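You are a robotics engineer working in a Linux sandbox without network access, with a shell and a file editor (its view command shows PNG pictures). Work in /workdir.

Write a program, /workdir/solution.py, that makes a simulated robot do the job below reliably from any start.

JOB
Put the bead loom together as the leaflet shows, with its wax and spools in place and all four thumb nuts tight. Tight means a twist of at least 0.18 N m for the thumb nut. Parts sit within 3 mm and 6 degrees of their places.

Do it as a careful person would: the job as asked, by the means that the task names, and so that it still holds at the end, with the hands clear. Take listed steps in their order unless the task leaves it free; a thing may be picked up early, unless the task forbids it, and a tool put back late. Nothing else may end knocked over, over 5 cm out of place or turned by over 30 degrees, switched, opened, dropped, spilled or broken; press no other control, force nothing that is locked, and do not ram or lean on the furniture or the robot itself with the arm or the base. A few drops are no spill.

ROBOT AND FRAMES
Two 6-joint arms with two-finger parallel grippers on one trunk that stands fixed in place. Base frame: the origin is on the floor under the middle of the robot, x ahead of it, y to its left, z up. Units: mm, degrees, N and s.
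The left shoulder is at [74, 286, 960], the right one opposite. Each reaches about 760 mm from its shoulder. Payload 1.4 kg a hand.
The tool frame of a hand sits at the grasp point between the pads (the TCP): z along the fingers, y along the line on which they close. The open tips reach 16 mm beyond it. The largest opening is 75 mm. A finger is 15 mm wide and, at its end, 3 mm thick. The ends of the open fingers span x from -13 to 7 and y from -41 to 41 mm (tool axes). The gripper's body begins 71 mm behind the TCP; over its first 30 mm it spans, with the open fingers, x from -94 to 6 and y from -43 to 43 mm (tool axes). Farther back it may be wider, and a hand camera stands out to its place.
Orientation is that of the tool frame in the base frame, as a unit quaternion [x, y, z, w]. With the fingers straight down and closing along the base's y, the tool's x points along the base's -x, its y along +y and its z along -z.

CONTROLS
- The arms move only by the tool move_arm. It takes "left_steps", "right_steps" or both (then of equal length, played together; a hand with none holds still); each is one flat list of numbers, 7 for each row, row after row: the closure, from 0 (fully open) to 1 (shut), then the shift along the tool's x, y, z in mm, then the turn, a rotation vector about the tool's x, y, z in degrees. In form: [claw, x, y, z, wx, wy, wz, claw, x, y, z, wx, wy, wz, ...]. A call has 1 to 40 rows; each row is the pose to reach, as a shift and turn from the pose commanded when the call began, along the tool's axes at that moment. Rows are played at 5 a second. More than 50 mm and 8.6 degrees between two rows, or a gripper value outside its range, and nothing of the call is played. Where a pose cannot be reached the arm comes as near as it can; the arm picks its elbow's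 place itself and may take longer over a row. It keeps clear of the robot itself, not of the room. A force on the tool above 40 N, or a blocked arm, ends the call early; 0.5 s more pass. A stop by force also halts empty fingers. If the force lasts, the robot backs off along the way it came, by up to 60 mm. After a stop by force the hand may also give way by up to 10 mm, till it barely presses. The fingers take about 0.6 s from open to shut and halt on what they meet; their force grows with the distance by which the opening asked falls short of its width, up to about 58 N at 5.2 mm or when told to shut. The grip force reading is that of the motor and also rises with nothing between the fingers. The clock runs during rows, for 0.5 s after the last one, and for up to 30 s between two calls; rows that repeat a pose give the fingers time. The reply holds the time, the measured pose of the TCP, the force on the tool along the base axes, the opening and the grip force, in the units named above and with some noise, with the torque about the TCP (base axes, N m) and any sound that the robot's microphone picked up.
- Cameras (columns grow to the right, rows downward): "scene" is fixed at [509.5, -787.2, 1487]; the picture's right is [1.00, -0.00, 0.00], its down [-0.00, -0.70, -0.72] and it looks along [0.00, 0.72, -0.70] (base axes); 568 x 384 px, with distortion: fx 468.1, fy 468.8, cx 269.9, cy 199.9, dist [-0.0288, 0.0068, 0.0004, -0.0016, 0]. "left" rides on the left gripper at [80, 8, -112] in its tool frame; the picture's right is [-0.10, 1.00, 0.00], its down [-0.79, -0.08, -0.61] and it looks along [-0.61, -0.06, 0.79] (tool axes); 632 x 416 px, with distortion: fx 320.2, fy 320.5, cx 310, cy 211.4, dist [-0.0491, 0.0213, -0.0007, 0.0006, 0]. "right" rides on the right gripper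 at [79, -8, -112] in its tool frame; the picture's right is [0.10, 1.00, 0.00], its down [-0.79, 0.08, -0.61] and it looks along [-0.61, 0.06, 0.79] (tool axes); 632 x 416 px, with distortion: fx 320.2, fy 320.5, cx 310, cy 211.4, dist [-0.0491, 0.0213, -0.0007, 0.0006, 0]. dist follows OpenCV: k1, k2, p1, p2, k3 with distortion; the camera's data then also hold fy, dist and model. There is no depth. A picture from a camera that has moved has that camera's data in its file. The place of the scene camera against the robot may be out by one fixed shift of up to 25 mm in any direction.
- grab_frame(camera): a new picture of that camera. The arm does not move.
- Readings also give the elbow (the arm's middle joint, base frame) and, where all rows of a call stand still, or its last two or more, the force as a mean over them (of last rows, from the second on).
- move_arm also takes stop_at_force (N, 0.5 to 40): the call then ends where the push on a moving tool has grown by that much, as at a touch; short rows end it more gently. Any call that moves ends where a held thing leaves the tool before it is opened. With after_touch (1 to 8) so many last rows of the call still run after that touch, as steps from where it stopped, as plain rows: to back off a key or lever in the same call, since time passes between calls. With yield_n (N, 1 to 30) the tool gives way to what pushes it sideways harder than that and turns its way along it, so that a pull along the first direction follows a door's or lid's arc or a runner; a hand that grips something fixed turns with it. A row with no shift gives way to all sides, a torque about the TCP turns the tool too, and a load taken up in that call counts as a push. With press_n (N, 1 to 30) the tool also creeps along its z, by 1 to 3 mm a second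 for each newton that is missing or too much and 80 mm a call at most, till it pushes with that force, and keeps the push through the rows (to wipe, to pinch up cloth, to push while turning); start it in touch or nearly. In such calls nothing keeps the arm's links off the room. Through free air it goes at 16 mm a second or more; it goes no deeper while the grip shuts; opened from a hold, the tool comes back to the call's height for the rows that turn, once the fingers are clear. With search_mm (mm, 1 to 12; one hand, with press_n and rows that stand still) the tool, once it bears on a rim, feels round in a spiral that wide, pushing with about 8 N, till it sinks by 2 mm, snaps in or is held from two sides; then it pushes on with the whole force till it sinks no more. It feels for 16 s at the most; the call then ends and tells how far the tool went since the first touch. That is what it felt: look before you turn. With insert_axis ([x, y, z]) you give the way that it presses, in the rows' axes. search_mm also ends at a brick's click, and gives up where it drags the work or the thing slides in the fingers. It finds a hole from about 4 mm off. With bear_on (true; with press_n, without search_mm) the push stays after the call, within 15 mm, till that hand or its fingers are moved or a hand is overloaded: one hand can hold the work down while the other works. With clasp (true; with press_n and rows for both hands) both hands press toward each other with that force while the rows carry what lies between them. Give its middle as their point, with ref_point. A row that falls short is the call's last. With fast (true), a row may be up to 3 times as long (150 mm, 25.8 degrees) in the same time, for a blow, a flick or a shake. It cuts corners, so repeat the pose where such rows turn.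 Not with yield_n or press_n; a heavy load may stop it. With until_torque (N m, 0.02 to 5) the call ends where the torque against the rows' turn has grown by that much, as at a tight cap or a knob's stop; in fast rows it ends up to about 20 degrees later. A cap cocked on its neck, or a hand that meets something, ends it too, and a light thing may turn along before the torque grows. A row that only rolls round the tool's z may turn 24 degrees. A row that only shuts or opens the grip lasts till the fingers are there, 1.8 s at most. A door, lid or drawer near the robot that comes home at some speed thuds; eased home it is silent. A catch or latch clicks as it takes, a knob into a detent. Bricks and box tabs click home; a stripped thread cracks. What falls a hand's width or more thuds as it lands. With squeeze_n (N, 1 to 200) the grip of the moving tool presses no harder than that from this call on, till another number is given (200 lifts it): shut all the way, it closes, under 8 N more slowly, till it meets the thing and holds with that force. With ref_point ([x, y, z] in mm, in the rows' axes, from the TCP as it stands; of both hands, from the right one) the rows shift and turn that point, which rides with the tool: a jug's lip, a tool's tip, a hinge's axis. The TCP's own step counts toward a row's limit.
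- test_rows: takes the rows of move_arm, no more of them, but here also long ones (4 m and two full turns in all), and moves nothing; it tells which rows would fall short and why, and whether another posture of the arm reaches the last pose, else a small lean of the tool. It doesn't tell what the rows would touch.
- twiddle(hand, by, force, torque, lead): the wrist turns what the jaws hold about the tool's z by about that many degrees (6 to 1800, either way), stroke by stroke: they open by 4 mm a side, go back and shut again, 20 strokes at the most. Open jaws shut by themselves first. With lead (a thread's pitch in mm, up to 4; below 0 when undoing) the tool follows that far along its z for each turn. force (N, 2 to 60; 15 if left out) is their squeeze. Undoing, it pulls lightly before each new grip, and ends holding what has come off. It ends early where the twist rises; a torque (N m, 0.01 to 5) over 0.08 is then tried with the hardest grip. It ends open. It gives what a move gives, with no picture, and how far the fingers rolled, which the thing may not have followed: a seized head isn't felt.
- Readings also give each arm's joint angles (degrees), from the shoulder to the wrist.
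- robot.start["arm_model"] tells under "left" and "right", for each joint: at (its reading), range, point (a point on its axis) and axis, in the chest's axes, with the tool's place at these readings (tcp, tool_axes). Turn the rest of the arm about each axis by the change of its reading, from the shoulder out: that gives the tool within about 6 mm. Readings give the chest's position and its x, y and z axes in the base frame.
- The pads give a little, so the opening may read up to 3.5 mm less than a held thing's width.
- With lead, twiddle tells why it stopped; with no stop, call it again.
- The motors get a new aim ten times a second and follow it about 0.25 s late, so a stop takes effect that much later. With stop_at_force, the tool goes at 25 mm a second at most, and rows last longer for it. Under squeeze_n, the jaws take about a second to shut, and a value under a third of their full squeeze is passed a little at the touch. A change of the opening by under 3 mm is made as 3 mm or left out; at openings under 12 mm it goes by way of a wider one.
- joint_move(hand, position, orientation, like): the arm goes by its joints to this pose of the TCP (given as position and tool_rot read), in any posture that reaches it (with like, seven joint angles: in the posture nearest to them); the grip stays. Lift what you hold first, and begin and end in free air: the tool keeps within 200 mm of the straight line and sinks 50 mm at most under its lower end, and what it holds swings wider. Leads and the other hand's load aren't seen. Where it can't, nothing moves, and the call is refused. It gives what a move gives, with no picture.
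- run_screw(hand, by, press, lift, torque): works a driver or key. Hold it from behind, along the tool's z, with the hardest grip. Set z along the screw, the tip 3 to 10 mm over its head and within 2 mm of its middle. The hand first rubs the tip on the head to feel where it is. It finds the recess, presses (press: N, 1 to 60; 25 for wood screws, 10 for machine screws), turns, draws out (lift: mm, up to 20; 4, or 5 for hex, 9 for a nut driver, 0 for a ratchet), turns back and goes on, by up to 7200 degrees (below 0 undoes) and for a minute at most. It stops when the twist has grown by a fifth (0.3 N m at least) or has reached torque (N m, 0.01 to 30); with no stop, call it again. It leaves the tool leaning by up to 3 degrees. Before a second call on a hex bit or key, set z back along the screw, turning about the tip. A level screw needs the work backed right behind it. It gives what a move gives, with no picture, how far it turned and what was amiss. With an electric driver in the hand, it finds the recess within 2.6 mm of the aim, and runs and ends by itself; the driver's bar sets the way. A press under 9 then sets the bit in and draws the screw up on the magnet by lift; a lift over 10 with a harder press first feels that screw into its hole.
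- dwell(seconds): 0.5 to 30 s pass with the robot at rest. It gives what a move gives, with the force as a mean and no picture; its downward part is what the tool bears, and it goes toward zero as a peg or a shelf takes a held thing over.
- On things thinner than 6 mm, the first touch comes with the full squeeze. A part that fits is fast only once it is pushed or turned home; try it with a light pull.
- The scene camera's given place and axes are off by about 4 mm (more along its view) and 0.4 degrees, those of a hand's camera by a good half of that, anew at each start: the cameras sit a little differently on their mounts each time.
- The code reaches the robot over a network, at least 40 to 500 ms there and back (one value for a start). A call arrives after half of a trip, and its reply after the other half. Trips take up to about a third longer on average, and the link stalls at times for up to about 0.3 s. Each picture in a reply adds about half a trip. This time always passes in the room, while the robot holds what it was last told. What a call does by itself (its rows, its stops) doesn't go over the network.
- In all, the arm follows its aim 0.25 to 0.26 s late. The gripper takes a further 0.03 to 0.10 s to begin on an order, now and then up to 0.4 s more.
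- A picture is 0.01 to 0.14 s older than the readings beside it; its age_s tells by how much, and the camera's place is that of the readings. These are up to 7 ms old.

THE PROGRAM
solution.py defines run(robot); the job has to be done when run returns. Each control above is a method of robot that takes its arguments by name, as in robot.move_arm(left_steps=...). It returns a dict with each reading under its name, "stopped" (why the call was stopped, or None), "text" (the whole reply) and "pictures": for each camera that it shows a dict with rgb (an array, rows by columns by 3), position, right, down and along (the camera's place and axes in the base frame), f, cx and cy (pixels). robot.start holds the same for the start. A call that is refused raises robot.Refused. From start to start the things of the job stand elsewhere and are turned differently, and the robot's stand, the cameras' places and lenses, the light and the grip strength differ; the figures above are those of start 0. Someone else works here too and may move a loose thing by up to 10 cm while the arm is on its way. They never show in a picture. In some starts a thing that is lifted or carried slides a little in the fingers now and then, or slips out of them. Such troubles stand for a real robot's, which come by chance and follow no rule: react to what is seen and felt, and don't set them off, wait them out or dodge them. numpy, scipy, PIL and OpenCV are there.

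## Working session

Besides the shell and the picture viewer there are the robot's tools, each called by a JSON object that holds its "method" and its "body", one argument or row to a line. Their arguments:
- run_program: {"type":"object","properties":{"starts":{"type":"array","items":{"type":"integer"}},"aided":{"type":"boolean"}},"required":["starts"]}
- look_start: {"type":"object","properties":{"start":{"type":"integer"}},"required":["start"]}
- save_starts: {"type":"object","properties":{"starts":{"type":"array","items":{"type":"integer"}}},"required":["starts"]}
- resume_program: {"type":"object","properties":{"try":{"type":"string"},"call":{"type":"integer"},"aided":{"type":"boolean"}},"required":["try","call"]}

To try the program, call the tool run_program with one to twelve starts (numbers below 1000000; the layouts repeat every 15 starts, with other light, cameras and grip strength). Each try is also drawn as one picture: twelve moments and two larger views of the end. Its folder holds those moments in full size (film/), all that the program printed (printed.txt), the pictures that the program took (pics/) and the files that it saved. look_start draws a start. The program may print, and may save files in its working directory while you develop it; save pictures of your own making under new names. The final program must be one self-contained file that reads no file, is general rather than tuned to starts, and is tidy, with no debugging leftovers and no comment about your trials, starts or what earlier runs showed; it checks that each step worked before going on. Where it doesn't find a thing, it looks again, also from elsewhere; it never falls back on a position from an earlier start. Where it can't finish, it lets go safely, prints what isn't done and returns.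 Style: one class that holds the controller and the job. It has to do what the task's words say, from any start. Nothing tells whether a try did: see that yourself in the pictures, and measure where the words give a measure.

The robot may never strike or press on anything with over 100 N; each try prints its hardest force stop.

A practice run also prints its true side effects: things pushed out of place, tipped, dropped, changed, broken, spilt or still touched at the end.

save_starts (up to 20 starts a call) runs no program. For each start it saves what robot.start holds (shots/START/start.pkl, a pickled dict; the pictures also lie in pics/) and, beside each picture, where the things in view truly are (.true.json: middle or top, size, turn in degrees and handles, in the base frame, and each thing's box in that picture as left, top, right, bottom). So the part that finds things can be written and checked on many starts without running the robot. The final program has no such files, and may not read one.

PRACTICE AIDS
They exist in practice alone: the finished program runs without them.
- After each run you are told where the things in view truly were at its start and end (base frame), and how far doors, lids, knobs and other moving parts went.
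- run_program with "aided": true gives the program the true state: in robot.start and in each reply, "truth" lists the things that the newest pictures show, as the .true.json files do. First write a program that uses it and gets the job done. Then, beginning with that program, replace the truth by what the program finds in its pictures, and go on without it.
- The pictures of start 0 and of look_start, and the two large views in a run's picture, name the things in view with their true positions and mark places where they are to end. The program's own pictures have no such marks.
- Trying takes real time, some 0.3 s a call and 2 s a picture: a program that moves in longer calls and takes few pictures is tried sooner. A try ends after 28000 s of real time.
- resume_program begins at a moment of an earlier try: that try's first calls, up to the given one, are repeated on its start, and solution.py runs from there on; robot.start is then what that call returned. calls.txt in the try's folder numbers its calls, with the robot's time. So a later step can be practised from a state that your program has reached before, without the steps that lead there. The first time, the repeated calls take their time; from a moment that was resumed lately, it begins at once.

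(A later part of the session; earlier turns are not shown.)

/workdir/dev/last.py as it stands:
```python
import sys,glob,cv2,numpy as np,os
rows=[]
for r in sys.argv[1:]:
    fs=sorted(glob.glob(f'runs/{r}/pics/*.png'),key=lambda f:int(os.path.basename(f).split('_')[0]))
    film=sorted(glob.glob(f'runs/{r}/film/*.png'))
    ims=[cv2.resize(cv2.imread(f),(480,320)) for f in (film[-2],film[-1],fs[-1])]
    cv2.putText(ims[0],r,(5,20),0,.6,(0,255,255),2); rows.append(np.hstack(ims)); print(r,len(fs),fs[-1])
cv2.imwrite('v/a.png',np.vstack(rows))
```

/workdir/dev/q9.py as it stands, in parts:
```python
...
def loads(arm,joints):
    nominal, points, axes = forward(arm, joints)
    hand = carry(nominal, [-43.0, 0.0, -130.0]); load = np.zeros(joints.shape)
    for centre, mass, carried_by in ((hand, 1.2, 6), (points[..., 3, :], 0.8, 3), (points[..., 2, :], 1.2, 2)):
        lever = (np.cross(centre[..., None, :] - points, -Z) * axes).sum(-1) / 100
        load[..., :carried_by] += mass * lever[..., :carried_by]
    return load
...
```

{"method": "run_program", "body": {
  "starts": [211,212,213,214,215,216,217,218,219,220,221,222]
}}

```text
start 211: the program ran to its end; ended at 1117 s after 687 calls; force stops 0; side effects: none; picture: runs/075_start211/film.png
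truly, at the start (base frame, mm): loom bed middle [460.0, 240.0, 784.0], turned -90.0 degrees; thread wax middle [546.0, 45.0, 750.0], turned -18.0 degrees; warp spool middle [334.0, 98.0, 760.0], turned -72.0 degrees; loom side middle [652.0, 281.0, 763.0], turned 102.0 degrees; warp roller middle [379.0, 563.0, 763.0], turned -78.0 degrees; comb bar middle [425.0, -4.0, 749.0], turned 158.0 degrees; warp spool middle [397.0, -113.0, 760.0], turned -139.0 degrees; loom side middle [620.0, -57.0, 763.0], turned 91.0 degrees; warp roller middle [391.0, 504.0, 763.0], turned -78.0 degrees; comb bar middle [468.0, -208.0, 749.0], turned 103.0 degrees; thumb nut middle [313.0, 378.0, 748.0], turned 86.0 degrees; thumb nut middle [300.0, 285.0, 748.0], turned -147.0 degrees; thumb nut middle [317.0, 232.0, 748.0], turned -59.0 degrees; thumb nut middle [308.0, -18.0, 748.0], turned -84.0 degrees; roller rest middle [385.0, 534.0, 753.0], turned -78.0 degrees
truly, at the end (base frame, mm): loom bed middle [458.0, 239.0, 784.0], turned -90.0 degrees; thread wax middle [458.0, 240.0, 768.0], turned 0.0 degrees; warp spool middle [458.0, 288.0, 778.0], turned 162.0 degrees; loom side middle [408.0, 240.0, 781.0], turned 90.0 degrees; warp roller middle [458.0, 122.0, 789.0], turned -90.0 degrees; comb bar middle [459.0, 320.0, 813.0], turned -90.0 degrees; warp spool middle [458.0, 191.0, 778.0], turned -110.0 degrees; loom side middle [508.0, 239.0, 781.0], turned 90.0 degrees; warp roller middle [459.0, 357.0, 789.0], turned -90.0 degrees; comb bar middle [458.0, 160.0, 813.0], turned 90.0 degrees; thumb nut middle [508.0, 319.0, 824.0], turned -87.0 degrees; thumb nut middle [408.0, 319.0, 824.0], turned -32.0 degrees; thumb nut middle [507.0, 159.0, 824.0], turned -148.0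 degrees; thumb nut middle [407.0, 159.0, 824.0], turned 63.0 degrees; roller rest middle [385.0, 533.0, 753.0], turned -78.0 degrees
Thumb nut tight: 6.3 turns, 0.65 N m at the wrist.
Thumb nut tight: 6.2 turns, 0.70 N m at the wrist.
Thumb nut tight: 6.2 turns, 0.59 N m at the wrist.
Thumb nut tight: 6.2 turns, 0.45 N m at the wrist.
The loom is assembled.

start 212: the program ran to its end; ended at 1207 s after 752 calls; force stops 0; side effects: none; picture: runs/075_start212/film.png
truly, at the start (base frame, mm): loom bed middle [453.0, -17.0, 784.0], turned -41.0 degrees; thread wax middle [652.0, -390.0, 750.0], turned 45.0 degrees; warp spool middle [653.0, -100.0, 760.0], turned -63.0 degrees; loom side middle [560.0, 146.0, 763.0], turned 139.0 degrees; warp roller middle [266.0, 207.0, 763.0], turned -39.0 degrees; comb bar middle [706.0, -283.0, 749.0], turned -24.0 degrees; warp spool middle [571.0, -333.0, 760.0], turned 131.0 degrees; loom side middle [620.0, 7.0, 763.0], turned -44.0 degrees; warp roller middle [313.0, 170.0, 763.0], turned -39.0 degrees; comb bar middle [675.0, -223.0, 749.0], turned -45.0 degrees; thumb nut middle [515.0, -228.0, 748.0], turned 165.0 degrees; thumb nut middle [563.0, -256.0, 748.0], turned -68.0 degrees; thumb nut middle [471.0, 145.0, 748.0], turned 71.0 degrees; thumb nut middle [634.0, -342.0, 748.0], turned 143.0 degrees; roller rest middle [289.0, 189.0, 753.0], turned -39.0 degrees; leaflet middle [629.0, 297.0, 873.0], turned -43.0 degrees
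truly, at the end (base frame, mm): loom bed middle [452.0, -18.0, 784.0], turned -43.0 degrees; thread wax middle [452.0, -17.0, 768.0], turned 86.0 degrees; warp spool middle [489.0, -51.0, 778.0], turned -59.0 degrees; loom side middle [418.0, -55.0, 781.0], turned 138.0 degrees; warp roller middle [365.0, 62.0, 789.0], turned -43.0 degrees; comb bar middle [511.0, -71.0, 813.0], turned -42.0 degrees; warp spool middle [416.0, 15.0, 778.0], turned 174.0 degrees; loom side middle [486.0, 19.0, 781.0], turned -43.0 degrees; warp roller middle [540.0, -97.0, 789.0], turned -43.0 degrees; comb bar middle [392.0, 36.0, 813.0], turned -42.0 degrees; thumb nut middle [359.0, -1.0, 824.0], turned -9.0 degrees; thumb nut middle [477.0, -109.0, 824.0], turned 69.0 degrees; thumb nut middle [427.0, 73.0, 824.0], turned -162.0 degrees; thumb nut middle [545.0, -35.0, 824.0], turned 117.0 degrees; sealed bead pot middle [389.0, 615.0, 779.0], turned -45.0 degrees; sealed bead pot middle [460.0, 559.0, 779.0], turned -45.0 degrees
Setback: the spool isn't where it was.
Thumb nut tight: 6.2 turns, 0.43 N m at the wrist.
Thumb nut tight: 6.2 turns, 0.56 N m at the wrist.
Thumb nut tight: 6.2 turns, 0.29 N m at the wrist.
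Thumb nut tight: 6.4 turns, 0.65 N m at the wrist.
The loom is assembled.

start 213: the program ran to its end; ended at 1677 s after 829 calls; force stops 0; side effects: none; picture: runs/075_start213/film.png
truly, at the start (base frame, mm): loom bed middle [462.0, 23.0, 784.0], turned 132.0 degrees; thread wax middle [494.0, -273.0, 750.0], turned -11.0 degrees; warp spool middle [313.0, -128.0, 760.0], turned 122.0 degrees; loom side middle [444.0, 218.0, 763.0], turned 144.0 degrees; warp roller middle [207.0, 233.0, 763.0], turned -57.0 degrees; comb bar middle [593.0, -210.0, 749.0], turned -35.0 degrees; warp spool middle [720.0, -207.0, 760.0], turned 71.0 degrees; loom side middle [660.0, -16.0, 763.0], turned -44.0 degrees; warp roller middle [240.0, 183.0, 763.0], turned -57.0 degrees; comb bar middle [651.0, -415.0, 749.0], turned -120.0 degrees; thumb nut middle [293.0, 16.0, 748.0], turned 124.0 degrees; thumb nut middle [287.0, -76.0, 748.0], turned 44.0 degrees; thumb nut middle [337.0, -21.0, 748.0], turned 59.0 degrees; thumb nut middle [373.0, -59.0, 748.0], turned 96.0 degrees; roller rest middle [223.0, 209.0, 753.0], turned -57.0 degrees
truly, at the end (base frame, mm): loom bed middle [462.0, 20.0, 784.0], turned 130.0 degrees; thread wax middle [462.0, 21.0, 768.0], turned 24.0 degrees; warp spool middle [430.0, 58.0, 778.0], turned 144.0 degrees; loom side middle [424.0, -12.0, 781.0], turned 130.0 degrees; warp roller middle [538.0, -70.0, 789.0], turned -50.0 degrees; comb bar middle [411.0, 81.0, 813.0], turned -50.0 degrees; warp spool middle [493.0, -17.0, 778.0], turned 68.0 degrees; loom side middle [502.0, 52.0, 781.0], turned -50.0 degrees; warp roller middle [387.0, 110.0, 789.0], turned -50.0 degrees; comb bar middle [513.0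, -42.0, 813.0], turned -50.0 degrees; thumb nut middle [449.0, 114.0, 824.0], turned 59.0 degrees; thumb nut middle [475.0, -73.0, 824.0], turned -160.0 degrees; thumb nut middle [373.0, 50.0, 824.0], turned -161.0 degrees; thumb nut middle [552.0, -9.0, 824.0], turned -111.0 degrees; sealed bead pot middle [353.0, 651.0, 779.0], turned -45.0 degrees; sealed bead pot middle [424.0, 594.0, 779.0], turned -45.0 degrees
Thumb nut tight: 6.2 turns, 0.73 N m at the wrist.
Thumb nut tight: 6.2 turns, 0.91 N m at the wrist.
Thumb nut tight: 6.2 turns, 0.58 N m at the wrist.
Setback: stopped in row 5 (right hand): the held thing left the tool.
Thumb nut tight: 6.7 turns, 0.39 N m at the wrist.
The loom is assembled.

start 214: the program ran to its end; ended at 1283 s after 685 calls; force stops 0; side effects: none; picture: runs/075_start214/film.png
truly, at the start (base frame, mm): loom bed middle [404.0, -9.0, 784.0], turned 128.0 degrees; thread wax middle [570.0, -300.0, 750.0], turned 127.0 degrees; warp spool middle [615.0, -386.0, 760.0], turned -62.0 degrees; loom side middle [410.0, 271.0, 763.0], turned 125.0 degrees; warp roller middle [242.0, 235.0, 763.0], turned -37.0 degrees; comb bar middle [614.0, -228.0, 749.0], turned -153.0 degrees; warp spool middle [520.0, -247.0, 760.0], turned -127.0 degrees; loom side middle [664.0, -8.0, 763.0], turned -48.0 degrees; warp roller middle [290.0, 199.0, 763.0], turned -37.0 degrees; comb bar middle [657.0, -134.0, 749.0], turned 49.0 degrees; thumb nut middle [406.0, -214.0, 748.0], turned -85.0 degrees; thumb nut middle [292.0, -83.0, 748.0], turned -37.0 degrees; thumb nut middle [508.0, 107.0, 748.0], turned 175.0 degrees; thumb nut middle [679.0, -304.0, 748.0], turned -132.0 degrees; roller rest middle [265.0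, 217.0, 753.0], turned -37.0 degrees; leaflet middle [722.0, 210.0, 873.0], turned -45.0 degrees
truly, at the end (base frame, mm): loom bed middle [404.0, -9.0, 784.0], turned 128.0 degrees; thread wax middle [404.0, -9.0, 768.0], turned 173.0 degrees; warp spool middle [374.0, 29.0, 778.0], turned -5.0 degrees; loom side middle [366.0, -40.0, 781.0], turned 128.0 degrees; warp roller middle [332.0, 83.0, 789.0], turned -52.0 degrees; comb bar middle [454.0, -73.0, 813.0], turned -52.0 degrees; warp spool middle [435.0, -47.0, 778.0], turned 84.0 degrees; loom side middle [444.0, 22.0, 781.0], turned -52.0 degrees; warp roller middle [477.0, -103.0, 789.0], turned -52.0 degrees; comb bar middle [355.0, 54.0, 813.0], turned 128.0 degrees; thumb nut middle [315.0, 23.0, 824.0], turned 84.0 degrees; thumb nut middle [414.0, -103.0, 824.0], turned -50.0 degrees; thumb nut middle [394.0, 85.0, 824.0], turned 138.0 degrees; thumb nut middle [493.0, -41.0, 824.0], turned -134.0 degrees; sealed bead pot middle [354.0, 651.0, 779.0], turned -45.0 degrees; sealed bead pot middle [424.0, 594.0, 779.0], turned -45.0 degrees
Setback: the wax stands elsewhere.
Thumb nut tight: 6.2 turns, 0.35 N m at the wrist.
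Thumb nut tight: 6.2 turns, 0.36 N m at the wrist.
Thumb nut tight: 6.2 turns, 0.36 N m at the wrist.
Thumb nut tight: 6.2 turns, 0.65 N m at the wrist.
The loom is assembled.

start 215: the program ran to its end; ended at 1146 s after 724 calls; force stops 0; side effects: none; picture: runs/075_start215/film.png
truly, at the start (base frame, mm): loom bed middle [470.0, -133.0, 784.0], turned -102.0 degrees; thread wax middle [609.0, -461.0, 750.0], turned -80.0 degrees; warp spool middle [348.0, -485.0, 760.0], turned 162.0 degrees; loom side middle [617.0, -28.0, 763.0], turned -87.0 degrees; warp roller middle [469.0, 175.0, 763.0], turned -87.0 degrees; comb bar middle [401.0, -360.0, 749.0], turned 109.0 degrees; warp spool middle [534.0, -549.0, 760.0], turned 95.0 degrees; loom side middle [655.0, -377.0, 763.0], turned 16.0 degrees; warp roller middle [472.0, 115.0, 763.0], turned -87.0 degrees; comb bar middle [425.0, -574.0, 749.0], turned -85.0 degrees; thumb nut middle [299.0, -40.0, 748.0], turned 18.0 degrees; thumb nut middle [308.0, -311.0, 748.0], turned -92.0 degrees; thumb nut middle [328.0, -423.0, 748.0], turned 82.0 degrees; thumb nut middle [316.0, -134.0, 748.0], turned 73.0 degrees; roller rest middle [470.0, 146.0, 753.0], turned -87.0 degrees
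truly, at the end (base frame, mm): loom bed middle [472.0, -132.0, 784.0], turned -102.0 degrees; thread wax middle [472.0, -133.0, 768.0], turned -50.0 degrees; warp spool middle [482.0, -84.0, 778.0], turned 39.0 degrees; loom side middle [521.0, -142.0, 781.0], turned -102.0 degrees; warp roller middle [499.0, -17.0, 789.0], turned -102.0 degrees; comb bar middle [455.0, -210.0, 813.0], turned 78.0 degrees; warp spool middle [461.0, -180.0, 778.0], turned 136.0 degrees; loom side middle [424.0, -121.0, 781.0], turned 78.0 degrees; warp roller middle [447.0, -247.0, 789.0], turned -102.0 degrees; comb bar middle [488.0, -54.0, 813.0], turned -102.0 degrees; thumb nut middle [538.0, -65.0, 824.0], turned -73.0 degrees; thumb nut middle [406.0, -200.0, 824.0], turned 26.0 degrees; thumb nut middle [440.0, -44.0, 824.0], turned 142.0 degrees; thumb nut middle [504.0, -221.0, 824.0], turned 37.0 degrees; roller rest middle [470.0, 144.0, 753.0], turned -87.0 degrees
Setback: the spool isn't where it was.
Thumb nut tight: 6.2 turns, 0.40 N m at the wrist.
Thumb nut tight: 6.2 turns, 0.60 N m at the wrist.
Thumb nut tight: 6.2 turns, 0.30 N m at the wrist.
Thumb nut tight: 6.2 turns, 0.27 N m at the wrist.
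The loom is assembled.

start 216: the program ran to its end; ended at 1188 s after 718 calls; force stops 0; side effects: none; picture: runs/075_start216/film.png
truly, at the start (base frame, mm): loom bed middle [465.0, 147.0, 784.0], turned 90.0 degrees; thread wax middle [299.0, 181.0, 750.0], turned -136.0 degrees; warp spool middle [443.0, -202.0, 760.0], turned -39.0 degrees; loom side middle [633.0, 282.0, 763.0], turned -104.0 degrees; warp roller middle [477.0, 470.0, 763.0], turned -89.0 degrees; comb bar middle [450.0, -86.0, 749.0], turned -47.0 degrees; warp spool middle [336.0, -8.0, 760.0], turned -2.0 degrees; loom side middle [631.0, -14.0, 763.0], turned -94.0 degrees; warp roller middle [478.0, 410.0, 763.0], turned -89.0 degrees; comb bar middle [545.0, -173.0, 749.0], turned -16.0 degrees; thumb nut middle [264.0, -12.0, 748.0], turned 54.0 degrees; thumb nut middle [305.0, -77.0, 748.0], turned 151.0 degrees; thumb nut middle [299.0, 275.0, 748.0], turned 69.0 degrees; thumb nut middle [412.0, -276.0, 748.0], turned -105.0 degrees; roller rest middle [478.0, 441.0, 753.0], turned -89.0 degrees
truly, at the end (base frame, mm): loom bed middle [464.0, 148.0, 784.0], turned 90.0 degrees; thread wax middle [464.0, 147.0, 768.0], turned -10.0 degrees; warp spool middle [464.0, 98.0, 778.0], turned 2.0 degrees; loom side middle [514.0, 147.0, 781.0], turned 90.0 degrees; warp roller middle [463.0, 265.0, 789.0], turned -90.0 degrees; comb bar middle [465.0, 227.0, 813.0], turned -90.0 degrees; warp spool middle [464.0, 196.0, 778.0], turned -142.0 degrees; loom side middle [414.0, 147.0, 781.0], turned -90.0 degrees; warp roller middle [465.0, 29.0, 789.0], turned -90.0 degrees; comb bar middle [464.0, 68.0, 813.0], turned -90.0 degrees; thumb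 nut middle [414.0, 228.0, 824.0], turned 17.0 degrees; thumb nut middle [514.0, 227.0, 824.0], turned -18.0 degrees; thumb nut middle [513.0, 67.0, 824.0], turned -146.0 degrees; thumb nut middle [413.0, 68.0, 824.0], turned -96.0 degrees; roller rest middle [477.0, 437.0, 753.0], turned -89.0 degrees
Thumb nut tight: 6.2 turns, 0.38 N m at the wrist.
Thumb nut tight: 6.3 turns, 0.50 N m at the wrist.
Thumb nut tight: 6.2 turns, 0.44 N m at the wrist.
Thumb nut tight: 6.2 turns, 0.47 N m at the wrist.
The loom is assembled.

start 217: the program ran to its end; ended at 1393 s after 737 calls; force stops 0; side effects: none; picture: runs/075_start217/film.png
truly, at the start (base frame, mm): loom bed middle [454.0, 33.0, 784.0], turned 100.0 degrees; thread wax middle [411.0, -185.0, 750.0], turned 174.0 degrees; warp spool middle [314.0, -256.0, 760.0], turned -179.0 degrees; loom side middle [642.0, 334.0, 763.0], turned -90.0 degrees; warp roller middle [387.0, 318.0, 763.0], turned -95.0 degrees; comb bar middle [564.0, -342.0, 749.0], turned -87.0 degrees; warp spool middle [317.0, -130.0, 760.0], turned 138.0 degrees; loom side middle [598.0, -15.0, 763.0], turned 84.0 degrees; warp roller middle [382.0, 258.0, 763.0], turned -95.0 degrees; comb bar middle [612.0, -242.0, 749.0], turned 50.0 degrees; thumb nut middle [320.0, 88.0, 748.0], turned 180.0 degrees; thumb nut middle [540.0, 326.0, 748.0], turned -146.0 degrees; thumb nut middle [390.0, -248.0, 748.0], turned -107.0 degrees; thumb nut middle [661.0, -105.0, 748.0], turned 55.0 degrees; roller rest middle [385.0, 288.0, 753.0], turned -95.0 degrees
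truly, at the end (base frame, mm): loom bed middle [456.0, 33.0, 784.0], turned 100.0 degrees; thread wax middle [456.0, 34.0, 768.0], turned -146.0 degrees; warp spool middle [465.0, -15.0, 778.0], turned -91.0 degrees; loom side middle [506.0, 42.0, 781.0], turned 100.0 degrees; warp spool middle [447.0, 82.0, 778.0], turned -27.0 degrees; loom side middle [407.0, 25.0, 781.0], turned 100.0 degrees; warp roller middle [436.0, 149.0, 789.0], turned -80.0 degrees; comb bar middle [442.0, 112.0, 813.0], turned 100.0 degrees; thumb nut middle [393.0, 103.0, 824.0], turned 136.0 degrees; thumb nut middle [491.0, 121.0, 824.0], turned 157.0 degrees; roller rest middle [385.0, 288.0, 753.0], turned -95.0 degrees
Thumb nut tight: 6.2 turns, 0.59 N m at the wrist.
Thumb nut tight: 6.2 turns, 0.27 N m at the wrist.
Thumb nut tight: 6.3 turns, 0.48 N m at the wrist.
Thumb nut tight: 6.2 turns, 0.63 N m at the wrist.
The loom is assembled.

start 218: the program ran to its end; ended at 1351 s after 731 calls; force stops 0; side effects: none; picture: runs/075_start218/film.png
truly, at the start (base frame, mm): loom bed middle [460.0, 140.0, 784.0], turned -90.0 degrees; thread wax middle [377.0, -82.0, 750.0], turned -137.0 degrees; warp spool middle [301.0, -131.0, 760.0], turned 90.0 degrees; loom side middle [653.0, 301.0, 763.0], turned -98.0 degrees; warp roller middle [424.0, 475.0, 763.0], turned -87.0 degrees; comb bar middle [501.0, -78.0, 749.0], turned 90.0 degrees; warp spool middle [403.0, -272.0, 760.0], turned -92.0 degrees; loom side middle [648.0, -28.0, 763.0], turned -77.0 degrees; warp roller middle [428.0, 415.0, 763.0], turned -87.0 degrees; comb bar middle [500.0, -163.0, 749.0], turned -109.0 degrees; thumb nut middle [537.0, 344.0, 748.0], turned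 90.0 degrees; thumb nut middle [353.0, 169.0, 748.0], turned -51.0 degrees; thumb nut middle [313.0, -2.0, 748.0], turned -114.0 degrees; thumb nut middle [350.0, 53.0, 748.0], turned -33.0 degrees; roller rest middle [426.0, 445.0, 753.0], turned -87.0 degrees
truly, at the end (base frame, mm): loom bed middle [460.0, 141.0, 784.0], turned -90.0 degrees; thread wax middle [460.0, 141.0, 768.0], turned 79.0 degrees; warp spool middle [460.0, 190.0, 778.0], turned -49.0 degrees; loom side middle [410.0, 142.0, 781.0], turned 90.0 degrees; warp roller middle [459.0, 24.0, 789.0], turned -90.0 degrees; comb bar middle [459.0, 222.0, 813.0], turned 90.0 degrees; warp spool middle [460.0, 92.0, 778.0], turned 7.0 degrees; loom side middle [510.0, 141.0, 781.0], turned -90.0 degrees; warp roller middle [460.0, 259.0, 789.0], turned -90.0 degrees; comb bar middle [459.0, 61.0, 813.0], turned -90.0 degrees; thumb nut middle [410.0, 61.0, 824.0], turned -156.0 degrees; thumb nut middle [510.0, 221.0, 824.0], turned 131.0 degrees; thumb nut middle [510.0, 61.0, 824.0], turned -57.0 degrees; roller rest middle [426.0, 442.0, 753.0], turned -87.0 degrees
Thumb nut tight: 6.2 turns, 0.35 N m at the wrist.
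Thumb nut tight: 6.2 turns, 0.54 N m at the wrist.
Thumb nut tight: 6.2 turns, 0.38 N m at the wrist.
Setback: stopped in row 5 (left hand): the held thing left the tool.
Thumb nut tight: 6.2 turns, 0.46 N m at the wrist.
The loom is assembled.

start 219: the program ran to its end; ended at 1347 s after 710 calls; force stops 0; side effects: none; picture: runs/075_start219/film.png
truly, at the start (base frame, mm): loom bed middle [397.0, 186.0, 784.0], turned -93.0 degrees; thread wax middle [264.0, -126.0, 750.0], turned 19.0 degrees; warp spool middle [283.0, 192.0, 760.0], turned -179.0 degrees; loom side middle [576.0, 355.0, 763.0], turned -79.0 degrees; warp roller middle [341.0, 501.0, 763.0], turned -72.0 degrees; comb bar middle [514.0, -153.0, 749.0], turned -12.0 degrees; warp spool middle [439.0, -8.0, 760.0], turned 177.0 degrees; loom side middle [589.0, -3.0, 763.0], turned -79.0 degrees; warp roller middle [360.0, 444.0, 763.0], turned -72.0 degrees; comb bar middle [444.0, -254.0, 749.0], turned -92.0 degrees; thumb nut middle [575.0, 173.0, 748.0], turned -129.0 degrees; thumb nut middle [275.0, 124.0, 748.0], turned -49.0 degrees; thumb nut middle [330.0, -91.0, 748.0], turned -174.0 degrees; thumb nut middle [316.0, -25.0, 748.0], turned -126.0 degrees; roller rest middle [350.0, 473.0, 753.0], turned -72.0 degrees; leaflet middle [759.0, 278.0, 873.0], turned -87.0 degrees
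truly, at the end (base frame, mm): loom bed middle [398.0, 187.0, 784.0], turned -93.0 degrees; thread wax middle [398.0, 187.0, 768.0], turned 9.0 degrees; loom side middle [348.0, 189.0, 781.0], turned 87.0 degrees; comb bar middle [402.0, 266.0, 813.0], turned 87.0 degrees; warp spool middle [400.0, 235.0, 778.0], turned 24.0 degrees; loom side middle [448.0, 184.0, 781.0], turned -93.0 degrees; warp roller middle [404.0, 304.0, 789.0], turned -93.0 degrees; thumb nut middle [452.0, 264.0, 824.0], turned 98.0 degrees; thumb nut middle [352.0, 269.0, 824.0], turned 56.0 degrees; roller rest middle [350.0, 471.0, 753.0], turned -72.0 degrees
Thumb nut tight: 6.2 turns, 0.59 N m at the wrist.
Thumb nut tight: 6.2 turns, 0.39 N m at the wrist.
Thumb nut tight: 6.2 turns, 0.60 N m at the wrist.
Thumb nut tight: 6.8 turns, 0.21 N m at the wrist.
The loom is assembled.

start 220: the program ran to its end; ended at 1287 s after 768 calls; force stops 0; side effects: none; picture: runs/075_start220/film.png
truly, at the start (base frame, mm): loom bed middle [423.0, 48.0, 784.0], turned -46.0 degrees; thread wax middle [468.0, -243.0, 750.0], turned 130.0 degrees; warp spool middle [483.0, -170.0, 760.0], turned 139.0 degrees; loom side middle [373.0, 300.0, 763.0], turned -60.0 degrees; warp roller middle [206.0, 214.0, 763.0], turned -52.0 degrees; comb bar middle [638.0, -69.0, 749.0], turned 27.0 degrees; warp spool middle [530.0, -261.0, 760.0], turned -78.0 degrees; loom side middle [620.0, 71.0, 763.0], turned 139.0 degrees; warp roller middle [243.0, 167.0, 763.0], turned -52.0 degrees; comb bar middle [599.0, -356.0, 749.0], turned -77.0 degrees; thumb nut middle [388.0, -68.0, 748.0], turned 41.0 degrees; thumb nut middle [264.0, -7.0, 748.0], turned 65.0 degrees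; thumb nut middle [316.0, -100.0, 748.0], turned 18.0 degrees; thumb nut middle [582.0, -155.0, 748.0], turned 14.0 degrees; roller rest middle [224.0, 191.0, 753.0], turned -52.0 degrees
truly, at the end (base frame, mm): loom bed middle [425.0, 49.0, 784.0], turned -48.0 degrees; thread wax middle [424.0, 49.0, 768.0], turned 166.0 degrees; warp spool middle [391.0, 85.0, 778.0], turned 177.0 degrees; loom side middle [389.0, 15.0, 781.0], turned -48.0 degrees; warp roller middle [504.0, -39.0, 789.0], turned -47.0 degrees; comb bar middle [372.0, 107.0, 813.0], turned 132.0 degrees; warp spool middle [458.0, 13.0, 778.0], turned 163.0 degrees; loom side middle [462.0, 83.0, 781.0], turned 132.0 degrees; warp roller middle [345.0, 135.0, 789.0], turned -47.0 degrees; comb bar middle [478.0, -10.0, 813.0], turned -47.0 degrees; thumb nut middle [334.0, 74.0, 824.0], turned 40.0 degrees; thumb nut middle [408.0, 141.0, 824.0], turned -24.0 degrees; thumb nut middle [442.0, -44.0, 824.0], turned 11.0 degrees; thumb nut middle [516.0, 23.0, 824.0], turned -11.0 degrees; sealed bead pot middle [389.0, 629.0, 779.0], turned -45.0 degrees; roller rest middle [233.0, 181.0, 753.0], turned -56.0 degrees
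Thumb nut tight: 6.2 turns, 0.30 N m at the wrist.
Thumb nut tight: 6.2 turns, 0.31 N m at the wrist.
Thumb nut tight: 6.2 turns, 0.54 N m at the wrist.
Thumb nut tight: 6.6 turns, 0.26 N m at the wrist.
The loom is assembled.

start 221: the program ran to its end; ended at 1272 s after 714 calls; force stops 0; side effects: none; picture: runs/075_start221/film.png
truly, at the start (base frame, mm): loom bed middle [410.0, -10.0, 784.0], turned -90.0 degrees; thread wax middle [255.0, -15.0, 750.0], turned -139.0 degrees; warp spool middle [359.0, -344.0, 760.0], turned 79.0 degrees; loom side middle [579.0, 248.0, 763.0], turned 59.0 degrees; warp roller middle [330.0, 322.0, 763.0], turned -81.0 degrees; comb bar middle [357.0, -438.0, 749.0], turned -139.0 degrees; warp spool middle [246.0, -249.0, 760.0], turned 147.0 degrees; loom side middle [527.0, -259.0, 763.0], turned -97.0 degrees; warp roller middle [339.0, 263.0, 763.0], turned -81.0 degrees; comb bar middle [624.0, -253.0, 749.0], turned -164.0 degrees; thumb nut middle [267.0, -141.0, 748.0], turned -174.0 degrees; thumb nut middle [250.0, -194.0, 748.0], turned 87.0 degrees; thumb nut middle [429.0, -208.0, 748.0], turned 37.0 degrees; thumb nut middle [345.0, -235.0, 748.0], turned 144.0 degrees; roller rest middle [334.0, 293.0, 753.0], turned -81.0 degrees
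truly, at the end (base frame, mm): loom bed middle [410.0, -10.0, 784.0], turned -90.0 degrees; thread wax middle [410.0, -10.0, 768.0], turned -1.0 degrees; warp spool middle [411.0, -58.0, 778.0], turned 144.0 degrees; loom side middle [361.0, -10.0, 781.0], turned -90.0 degrees; warp roller middle [410.0, 108.0, 789.0], turned -90.0 degrees; comb bar middle [410.0, -89.0, 813.0], turned -90.0 degrees; warp spool middle [411.0, 40.0, 778.0], turned -15.0 degrees; loom side middle [461.0, -10.0, 781.0], turned -90.0 degrees; warp roller middle [410.0, -128.0, 789.0], turned -90.0 degrees; comb bar middle [410.0, 71.0, 813.0], turned -90.0 degrees; thumb nut middle [461.0, 70.0, 824.0], turned -161.0 degrees; thumb nut middle [361.0, 70.0, 824.0], turned -101.0 degrees; thumb nut middle [460.0, -90.0, 824.0], turned -173.0 degrees; thumb nut middle [360.0, -90.0, 824.0], turned -104.0 degrees; roller rest middle [334.0, 294.0, 753.0], turned -82.0 degrees
Thumb nut tight: 6.4 turns, 0.32 N m at the wrist.
Thumb nut tight: 6.2 turns, 0.38 N m at the wrist.
Thumb nut tight: 6.2 turns, 0.79 N m at the wrist.
Thumb nut tight: 6.3 turns, 0.71 N m at the wrist.
The loom is assembled.

start 222: the program ran to its end; ended at 1348 s after 815 calls; force stops 0; side effects: none; picture: runs/075_start222/film.png
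truly, at the start (base frame, mm): loom bed middle [452.0, 73.0, 784.0], turned -91.0 degrees; thread wax middle [318.0, 72.0, 750.0], turned -132.0 degrees; warp spool middle [377.0, -181.0, 760.0], turned 79.0 degrees; loom side middle [632.0, 291.0, 763.0], turned 83.0 degrees; warp roller middle [479.0, 357.0, 763.0], turned -92.0 degrees; comb bar middle [409.0, -380.0, 749.0], turned 98.0 degrees; warp spool middle [308.0, -261.0, 760.0], turned -69.0 degrees; loom side middle [597.0, -27.0, 763.0], turned -101.0 degrees; warp roller middle [477.0, 297.0, 763.0], turned -92.0 degrees; comb bar middle [498.0, -235.0, 749.0], turned -128.0 degrees; thumb nut middle [295.0, -145.0, 748.0], turned 24.0 degrees; thumb nut middle [573.0, 161.0, 748.0], turned -103.0 degrees; thumb nut middle [335.0, 143.0, 748.0], turned -112.0 degrees; thumb nut middle [380.0, -267.0, 748.0], turned -118.0 degrees; roller rest middle [478.0, 328.0, 753.0], turned -92.0 degrees
truly, at the end (base frame, mm): loom bed middle [455.0, 73.0, 784.0], turned -91.0 degrees; thread wax middle [455.0, 74.0, 768.0], turned -139.0 degrees; warp spool middle [454.0, 25.0, 778.0], turned -73.0 degrees; loom side middle [505.0, 72.0, 781.0], turned -91.0 degrees; warp roller middle [453.0, -44.0, 789.0], turned -92.0 degrees; comb bar middle [457.0, 154.0, 813.0], turned 89.0 degrees; warp spool middle [456.0, 122.0, 778.0], turned -101.0 degrees; loom side middle [405.0, 74.0, 781.0], turned -91.0 degrees; warp roller middle [457.0, 191.0, 789.0], turned -91.0 degrees; comb bar middle [453.0, -6.0, 813.0], turned -91.0 degrees; thumb nut middle [403.0, -5.0, 824.0], turned 48.0 degrees; thumb nut middle [507.0, 152.0, 824.0], turned -145.0 degrees; thumb nut middle [407.0, 155.0, 824.0], turned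 12.0 degrees; thumb nut middle [503.0, -8.0, 824.0], turned -65.0 degrees; roller rest middle [477.0, 325.0, 753.0], turned -92.0 degrees
Setback: the spool isn't where it was.
Setback: a comb can't be reached.
Thumb nut tight: 6.2 turns, 0.35 N m at the wrist.
Thumb nut tight: 6.8 turns, 0.57 N m at the wrist.
Thumb nut tight: 6.7 turns, 0.25 N m at the wrist.
Thumb nut tight: 6.2 turns, 0.65 N m at the wrist.
The loom is assembled.
```

```bash
cd /workdir; python3 dev/last.py 075_start217 075_start218 075_start219; python3 - <<'E'
for s in (217,218,219,220,222):
    L=[l.split() for l in open(f'runs/075_start{s}/calls.txt') if l[0].isdigit()]
    t=[float(l[1]) for l in L]; g=[i for i,l in enumerate(L) if l[3]=='grab_frame']
    print(s,len(L),' '.join('%s:%d/%.0f'%(L[a][0],b-a,t[b]-t[a]) for a,b in zip(g,g[1:]) if a>{219:545,220:620,222:520}.get(s,700)),L[g[-1]][0])
E
```

```text
075_start217 157 runs/075_start217/pics/791_left.png
075_start218 157 runs/075_start218/pics/785_left.png
075_start219 159 runs/075_start219/pics/763_left.png
217 737 706:8/15 714:8/15 722:8/14 730
218 731 704:8/14 712:7/13 719:5/8 724
219 710 548:7/12 555:5/8 560:8/17 568:2/4 570:5/8 575:3/9 578:2/4 580:8/10 588:2/3 590:2/4 592:8/14 600:8/14 608:8/15 616:7/13 623:8/14 631:8/14 639:8/14 647:7/13 654:7/13 661:5/7 666:5/8 671:6/8 677:5/8 682:5/6 687:5/7 692:5/8 697:6/8 703
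220 768 625:6/10 631:5/8 636:8/12 644:6/9 650:6/10 656:6/10 662:6/10 668:5/8 673:6/9 679:5/8 684:6/10 690:6/10 696:6/10 702:6/10 708:6/10 714:6/7 720:7/9 727:6/7 733:6/8 739:7/8 746:7/9 753:6/6 759
222 815 522:7/8 529:2/4 531:2/3 533:6/9 539:6/10 545:6/11 551:6/10 557:6/11 563:6/9 569:6/10 575:6/10 581:6/9 587:7/12 594:6/10 600:8/13 608:6/11 614:7/12 621:6/11 627:6/11 633:6/10 639:6/8 645:6/7 651:6/8 657:6/7 663:7/8 670:5/6 675:7/9 682:6/7 688:9/18 697:2/4 699:5/7 704:2/3 706:3/6 709:9/10 718:3/4 721:2/4 723:3/6 726:8/14 734:8/14 742:8/14 750:9/15 759:7/12 766:8/14 774:8/14 782:8/14 790:8/13 798:8/12 806
```

View /workdir/v/a.png

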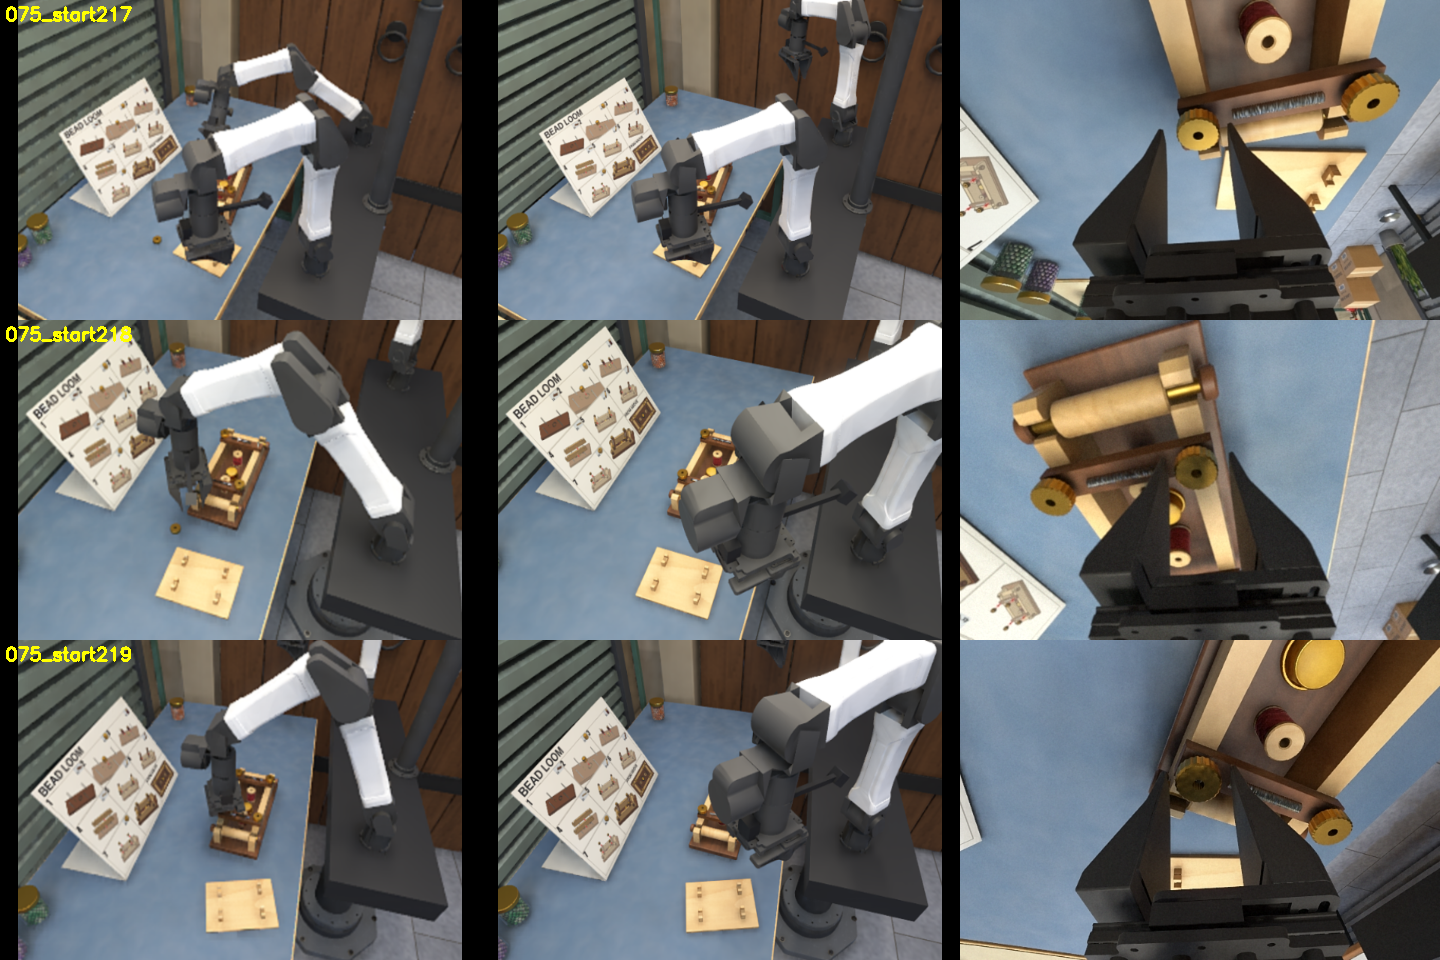

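```bash
cd /workdir; cat > solution.py <<'E'
def run(robot):
    seen = set()
    for camera in ("left", "right", "scene"):
        seen |= {(t["name"], *t["centre"], t["yaw"], t["tilt"]) for t in robot.grab_frame(camera=camera)["truth"]}
    print(*sorted(seen), sep="\n")
E
```

```text
(no output)
```

{"method": "resume_program", "body": {
  "try": "075_start219",
  "call": 588,
  "aided": true
}}

```text
start 219: the program ran to its end; ended at 1143 s after 3 calls; force stops 0; side effects: none; picture: runs/076_start219/film.png
truly, at the start (base frame, mm): loom bed middle [397.0, 186.0, 784.0], turned -93.0 degrees; thread wax middle [264.0, -126.0, 750.0], turned 19.0 degrees; warp spool middle [283.0, 192.0, 760.0], turned -179.0 degrees; loom side middle [576.0, 355.0, 763.0], turned -79.0 degrees; warp roller middle [341.0, 501.0, 763.0], turned -72.0 degrees; comb bar middle [514.0, -153.0, 749.0], turned -12.0 degrees; warp spool middle [439.0, -8.0, 760.0], turned 177.0 degrees; loom side middle [589.0, -3.0, 763.0], turned -79.0 degrees; warp roller middle [360.0, 444.0, 763.0], turned -72.0 degrees; comb bar middle [444.0, -254.0, 749.0], turned -92.0 degrees; thumb nut middle [575.0, 173.0, 748.0], turned -129.0 degrees; thumb nut middle [275.0, 124.0, 748.0], turned -49.0 degrees; thumb nut middle [330.0, -91.0, 748.0], turned -174.0 degrees; thumb nut middle [316.0, -25.0, 748.0], turned -126.0 degrees; roller rest middle [350.0, 473.0, 753.0], turned -72.0 degrees; leaflet middle [759.0, 278.0, 873.0], turned -87.0 degrees
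truly, at the end (base frame, mm): loom bed middle [397.0, 186.0, 784.0], turned -93.0 degrees; thread wax middle [398.0, 186.0, 768.0], turned 9.0 degrees; warp spool middle [395.0, 137.0, 778.0], turned -55.0 degrees; loom side middle [348.0, 188.0, 781.0], turned 87.0 degrees; warp roller middle [392.0, 69.0, 789.0], turned -93.0 degrees; comb bar middle [402.0, 265.0, 813.0], turned 87.0 degrees; warp spool middle [400.0, 235.0, 778.0], turned 24.0 degrees; loom side middle [448.0, 184.0, 781.0], turned -93.0 degrees; warp roller middle [404.0, 304.0, 789.0], turned -93.0 degrees; comb bar middle [394.0, 107.0, 813.0], turned -93.0 degrees; thumb nut middle [444.0, 104.0, 824.0], turned -179.0 degrees; thumb nut middle [451.0, 264.0, 830.0], turned 147.0 degrees; thumb nut middle [344.0, 109.0, 824.0], turned 4.0 degrees; thumb nut middle [351.0, 268.0, 824.0], turned 56.0 degrees; roller rest middle [350.0, 471.0, 753.0], turned -72.0 degrees; leaflet middle [759.0, 278.0, 873.0], turned -87.0 degrees
('comb bar', 394.0, 107.0, 813.0, -93.0, 0)
('comb bar', 402.0, 265.0, 813.0, 87.0, 0)
('leaflet', 759.0, 278.0, 873.0, -87.0, 0)
('loom bed', 397.0, 186.0, 784.0, -93.0, 0)
('loom side', 348.0, 188.0, 781.0, 87.0, 0)
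('loom side', 448.0, 184.0, 781.0, -93.0, 0)
('roller rest', 350.0, 471.0, 753.0, -72.0, 0)
('thread wax', 398.0, 186.0, 768.0, 9.0, 0)
('thumb nut', 344.0, 109.0, 824.0, 4.0, 0)
('thumb nut', 351.0, 268.0, 824.0, 56.0, 0)
('thumb nut', 444.0, 104.0, 824.0, -179.0, 0)
('thumb nut', 451.0, 264.0, 830.0, 147.0, 0)
('warp roller', 392.0, 69.0, 789.0, -93.0, 9)
('warp roller', 404.0, 304.0, 789.0, -93.0, 9)
('warp spool', 395.0, 137.0, 778.0, -55.0, 0)
('warp spool', 400.0, 235.0, 778.0, 24.0, 0)
```

{"method": "resume_program", "body": {
  "try": "075_start217",
  "call": 737,
  "aided": true
}}

```text
start 217: the program ran to its end; ended at 1395 s after 3 calls; force stops 0; side effects: none; picture: runs/077_start217/film.png
truly, at the start (base frame, mm): loom bed middle [454.0, 33.0, 784.0], turned 100.0 degrees; thread wax middle [411.0, -185.0, 750.0], turned 174.0 degrees; warp spool middle [314.0, -256.0, 760.0], turned -179.0 degrees; loom side middle [642.0, 334.0, 763.0], turned -90.0 degrees; warp roller middle [387.0, 318.0, 763.0], turned -95.0 degrees; comb bar middle [564.0, -342.0, 749.0], turned -87.0 degrees; warp spool middle [317.0, -130.0, 760.0], turned 138.0 degrees; loom side middle [598.0, -15.0, 763.0], turned 84.0 degrees; warp roller middle [382.0, 258.0, 763.0], turned -95.0 degrees; comb bar middle [612.0, -242.0, 749.0], turned 50.0 degrees; thumb nut middle [320.0, 88.0, 748.0], turned 180.0 degrees; thumb nut middle [540.0, 326.0, 748.0], turned -146.0 degrees; thumb nut middle [390.0, -248.0, 748.0], turned -107.0 degrees; thumb nut middle [661.0, -105.0, 748.0], turned 55.0 degrees; roller rest middle [385.0, 288.0, 753.0], turned -95.0 degrees
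truly, at the end (base frame, mm): loom bed middle [456.0, 33.0, 784.0], turned 100.0 degrees; thread wax middle [456.0, 34.0, 768.0], turned -146.0 degrees; warp spool middle [465.0, -15.0, 778.0], turned -91.0 degrees; warp spool middle [447.0, 82.0, 778.0], turned -27.0 degrees; loom side middle [407.0, 25.0, 781.0], turned 100.0 degrees; warp roller middle [436.0, 149.0, 789.0], turned -80.0 degrees; comb bar middle [442.0, 112.0, 813.0], turned 100.0 degrees; thumb nut middle [393.0, 103.0, 824.0], turned 136.0 degrees; roller rest middle [385.0, 288.0, 753.0], turned -95.0 degrees
('comb bar', 442.0, 112.0, 813.0, 100.0, 0)
('comb bar', 469.0, -46.0, 813.0, -80.0, 0)
('loom bed', 456.0, 33.0, 784.0, 100.0, 0)
('loom side', 407.0, 25.0, 781.0, 100.0, 0)
('loom side', 506.0, 42.0, 781.0, 100.0, 0)
('roller rest', 385.0, 288.0, 753.0, -95.0, 0)
('thread wax', 456.0, 34.0, 768.0, -146.0, 0)
('thumb nut', 393.0, 103.0, 824.0, 136.0, 0)
('thumb nut', 421.0, -54.0, 824.0, 69.0, 0)
('thumb nut', 491.0, 121.0, 824.0, 157.0, 0)
('thumb nut', 519.0, -37.0, 824.0, 71.0, 0)
('warp roller', 436.0, 149.0, 789.0, -80.0, 9)
('warp roller', 476.0, -83.0, 789.0, -80.0, 9)
('warp spool', 447.0, 82.0, 778.0, -27.0, 0)
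('warp spool', 465.0, -15.0, 778.0, -91.0, 0)
```

```bash
cd /workdir; cat src/*.py > solution.py; cmp solution.py runs/075_start222/solution.py && echo "final file = the one tried"
```

```text
final file = the one tried
```

```bash
cd /workdir; python3 - <<'E'
import pickle,glob
log=pickle.loads(b''.join(open(f,'rb').read() for f in sorted(glob.glob('runs/074_start134/log.pkl*'))))[0]
for i in (0,len(log)-1):
    l=next(x for x in (log[i:] if i==0 else log[::-1]) if any(t['name']=='warp roller' for t in x[2].get('truth') or []))
    print([{k:t[k] for k in t if k in('centre','size','tilt')} for t in l[2]['truth'] if t['name']=='warp roller'])
E
python3 -m py_compile solution.py && cmp solution.py runs/075_start211/solution.py && echo ok; head -6 solution.py; grep -c "^class " solution.py; grep -n -i "#.*\(start\|trial\|debug\|run \)" solution.py
```

```text
[{'centre': [465.0, 362.0, 763.0], 'size': [26.0, 144.0, 26.0], 'tilt': 8}, {'centre': [464.0, 302.0, 763.0], 'size': [26.0, 144.0, 26.0], 'tilt': 8}]
[{'centre': [473.0, -46.0, 789.0], 'size': [26.0, 144.0, 26.0], 'tilt': 9}, {'centre': [437.0, 186.0, 789.0], 'size': [26.0, 144.0, 26.0], 'tilt': 9}]
ok
"""Assembles the bead loom: wax, spools, sides, rollers, comb bars and thumb nuts, in the leaflet's order.

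Every picture is matched against edge models of the parts. One Kalman filter takes from these
matches both the places of the parts and the errors of the arms' readings, so the hands can be
steered in the frame of the table. Units are mm, degrees, N and N m; poses are 4 x 4 matrices.
"""
3
```

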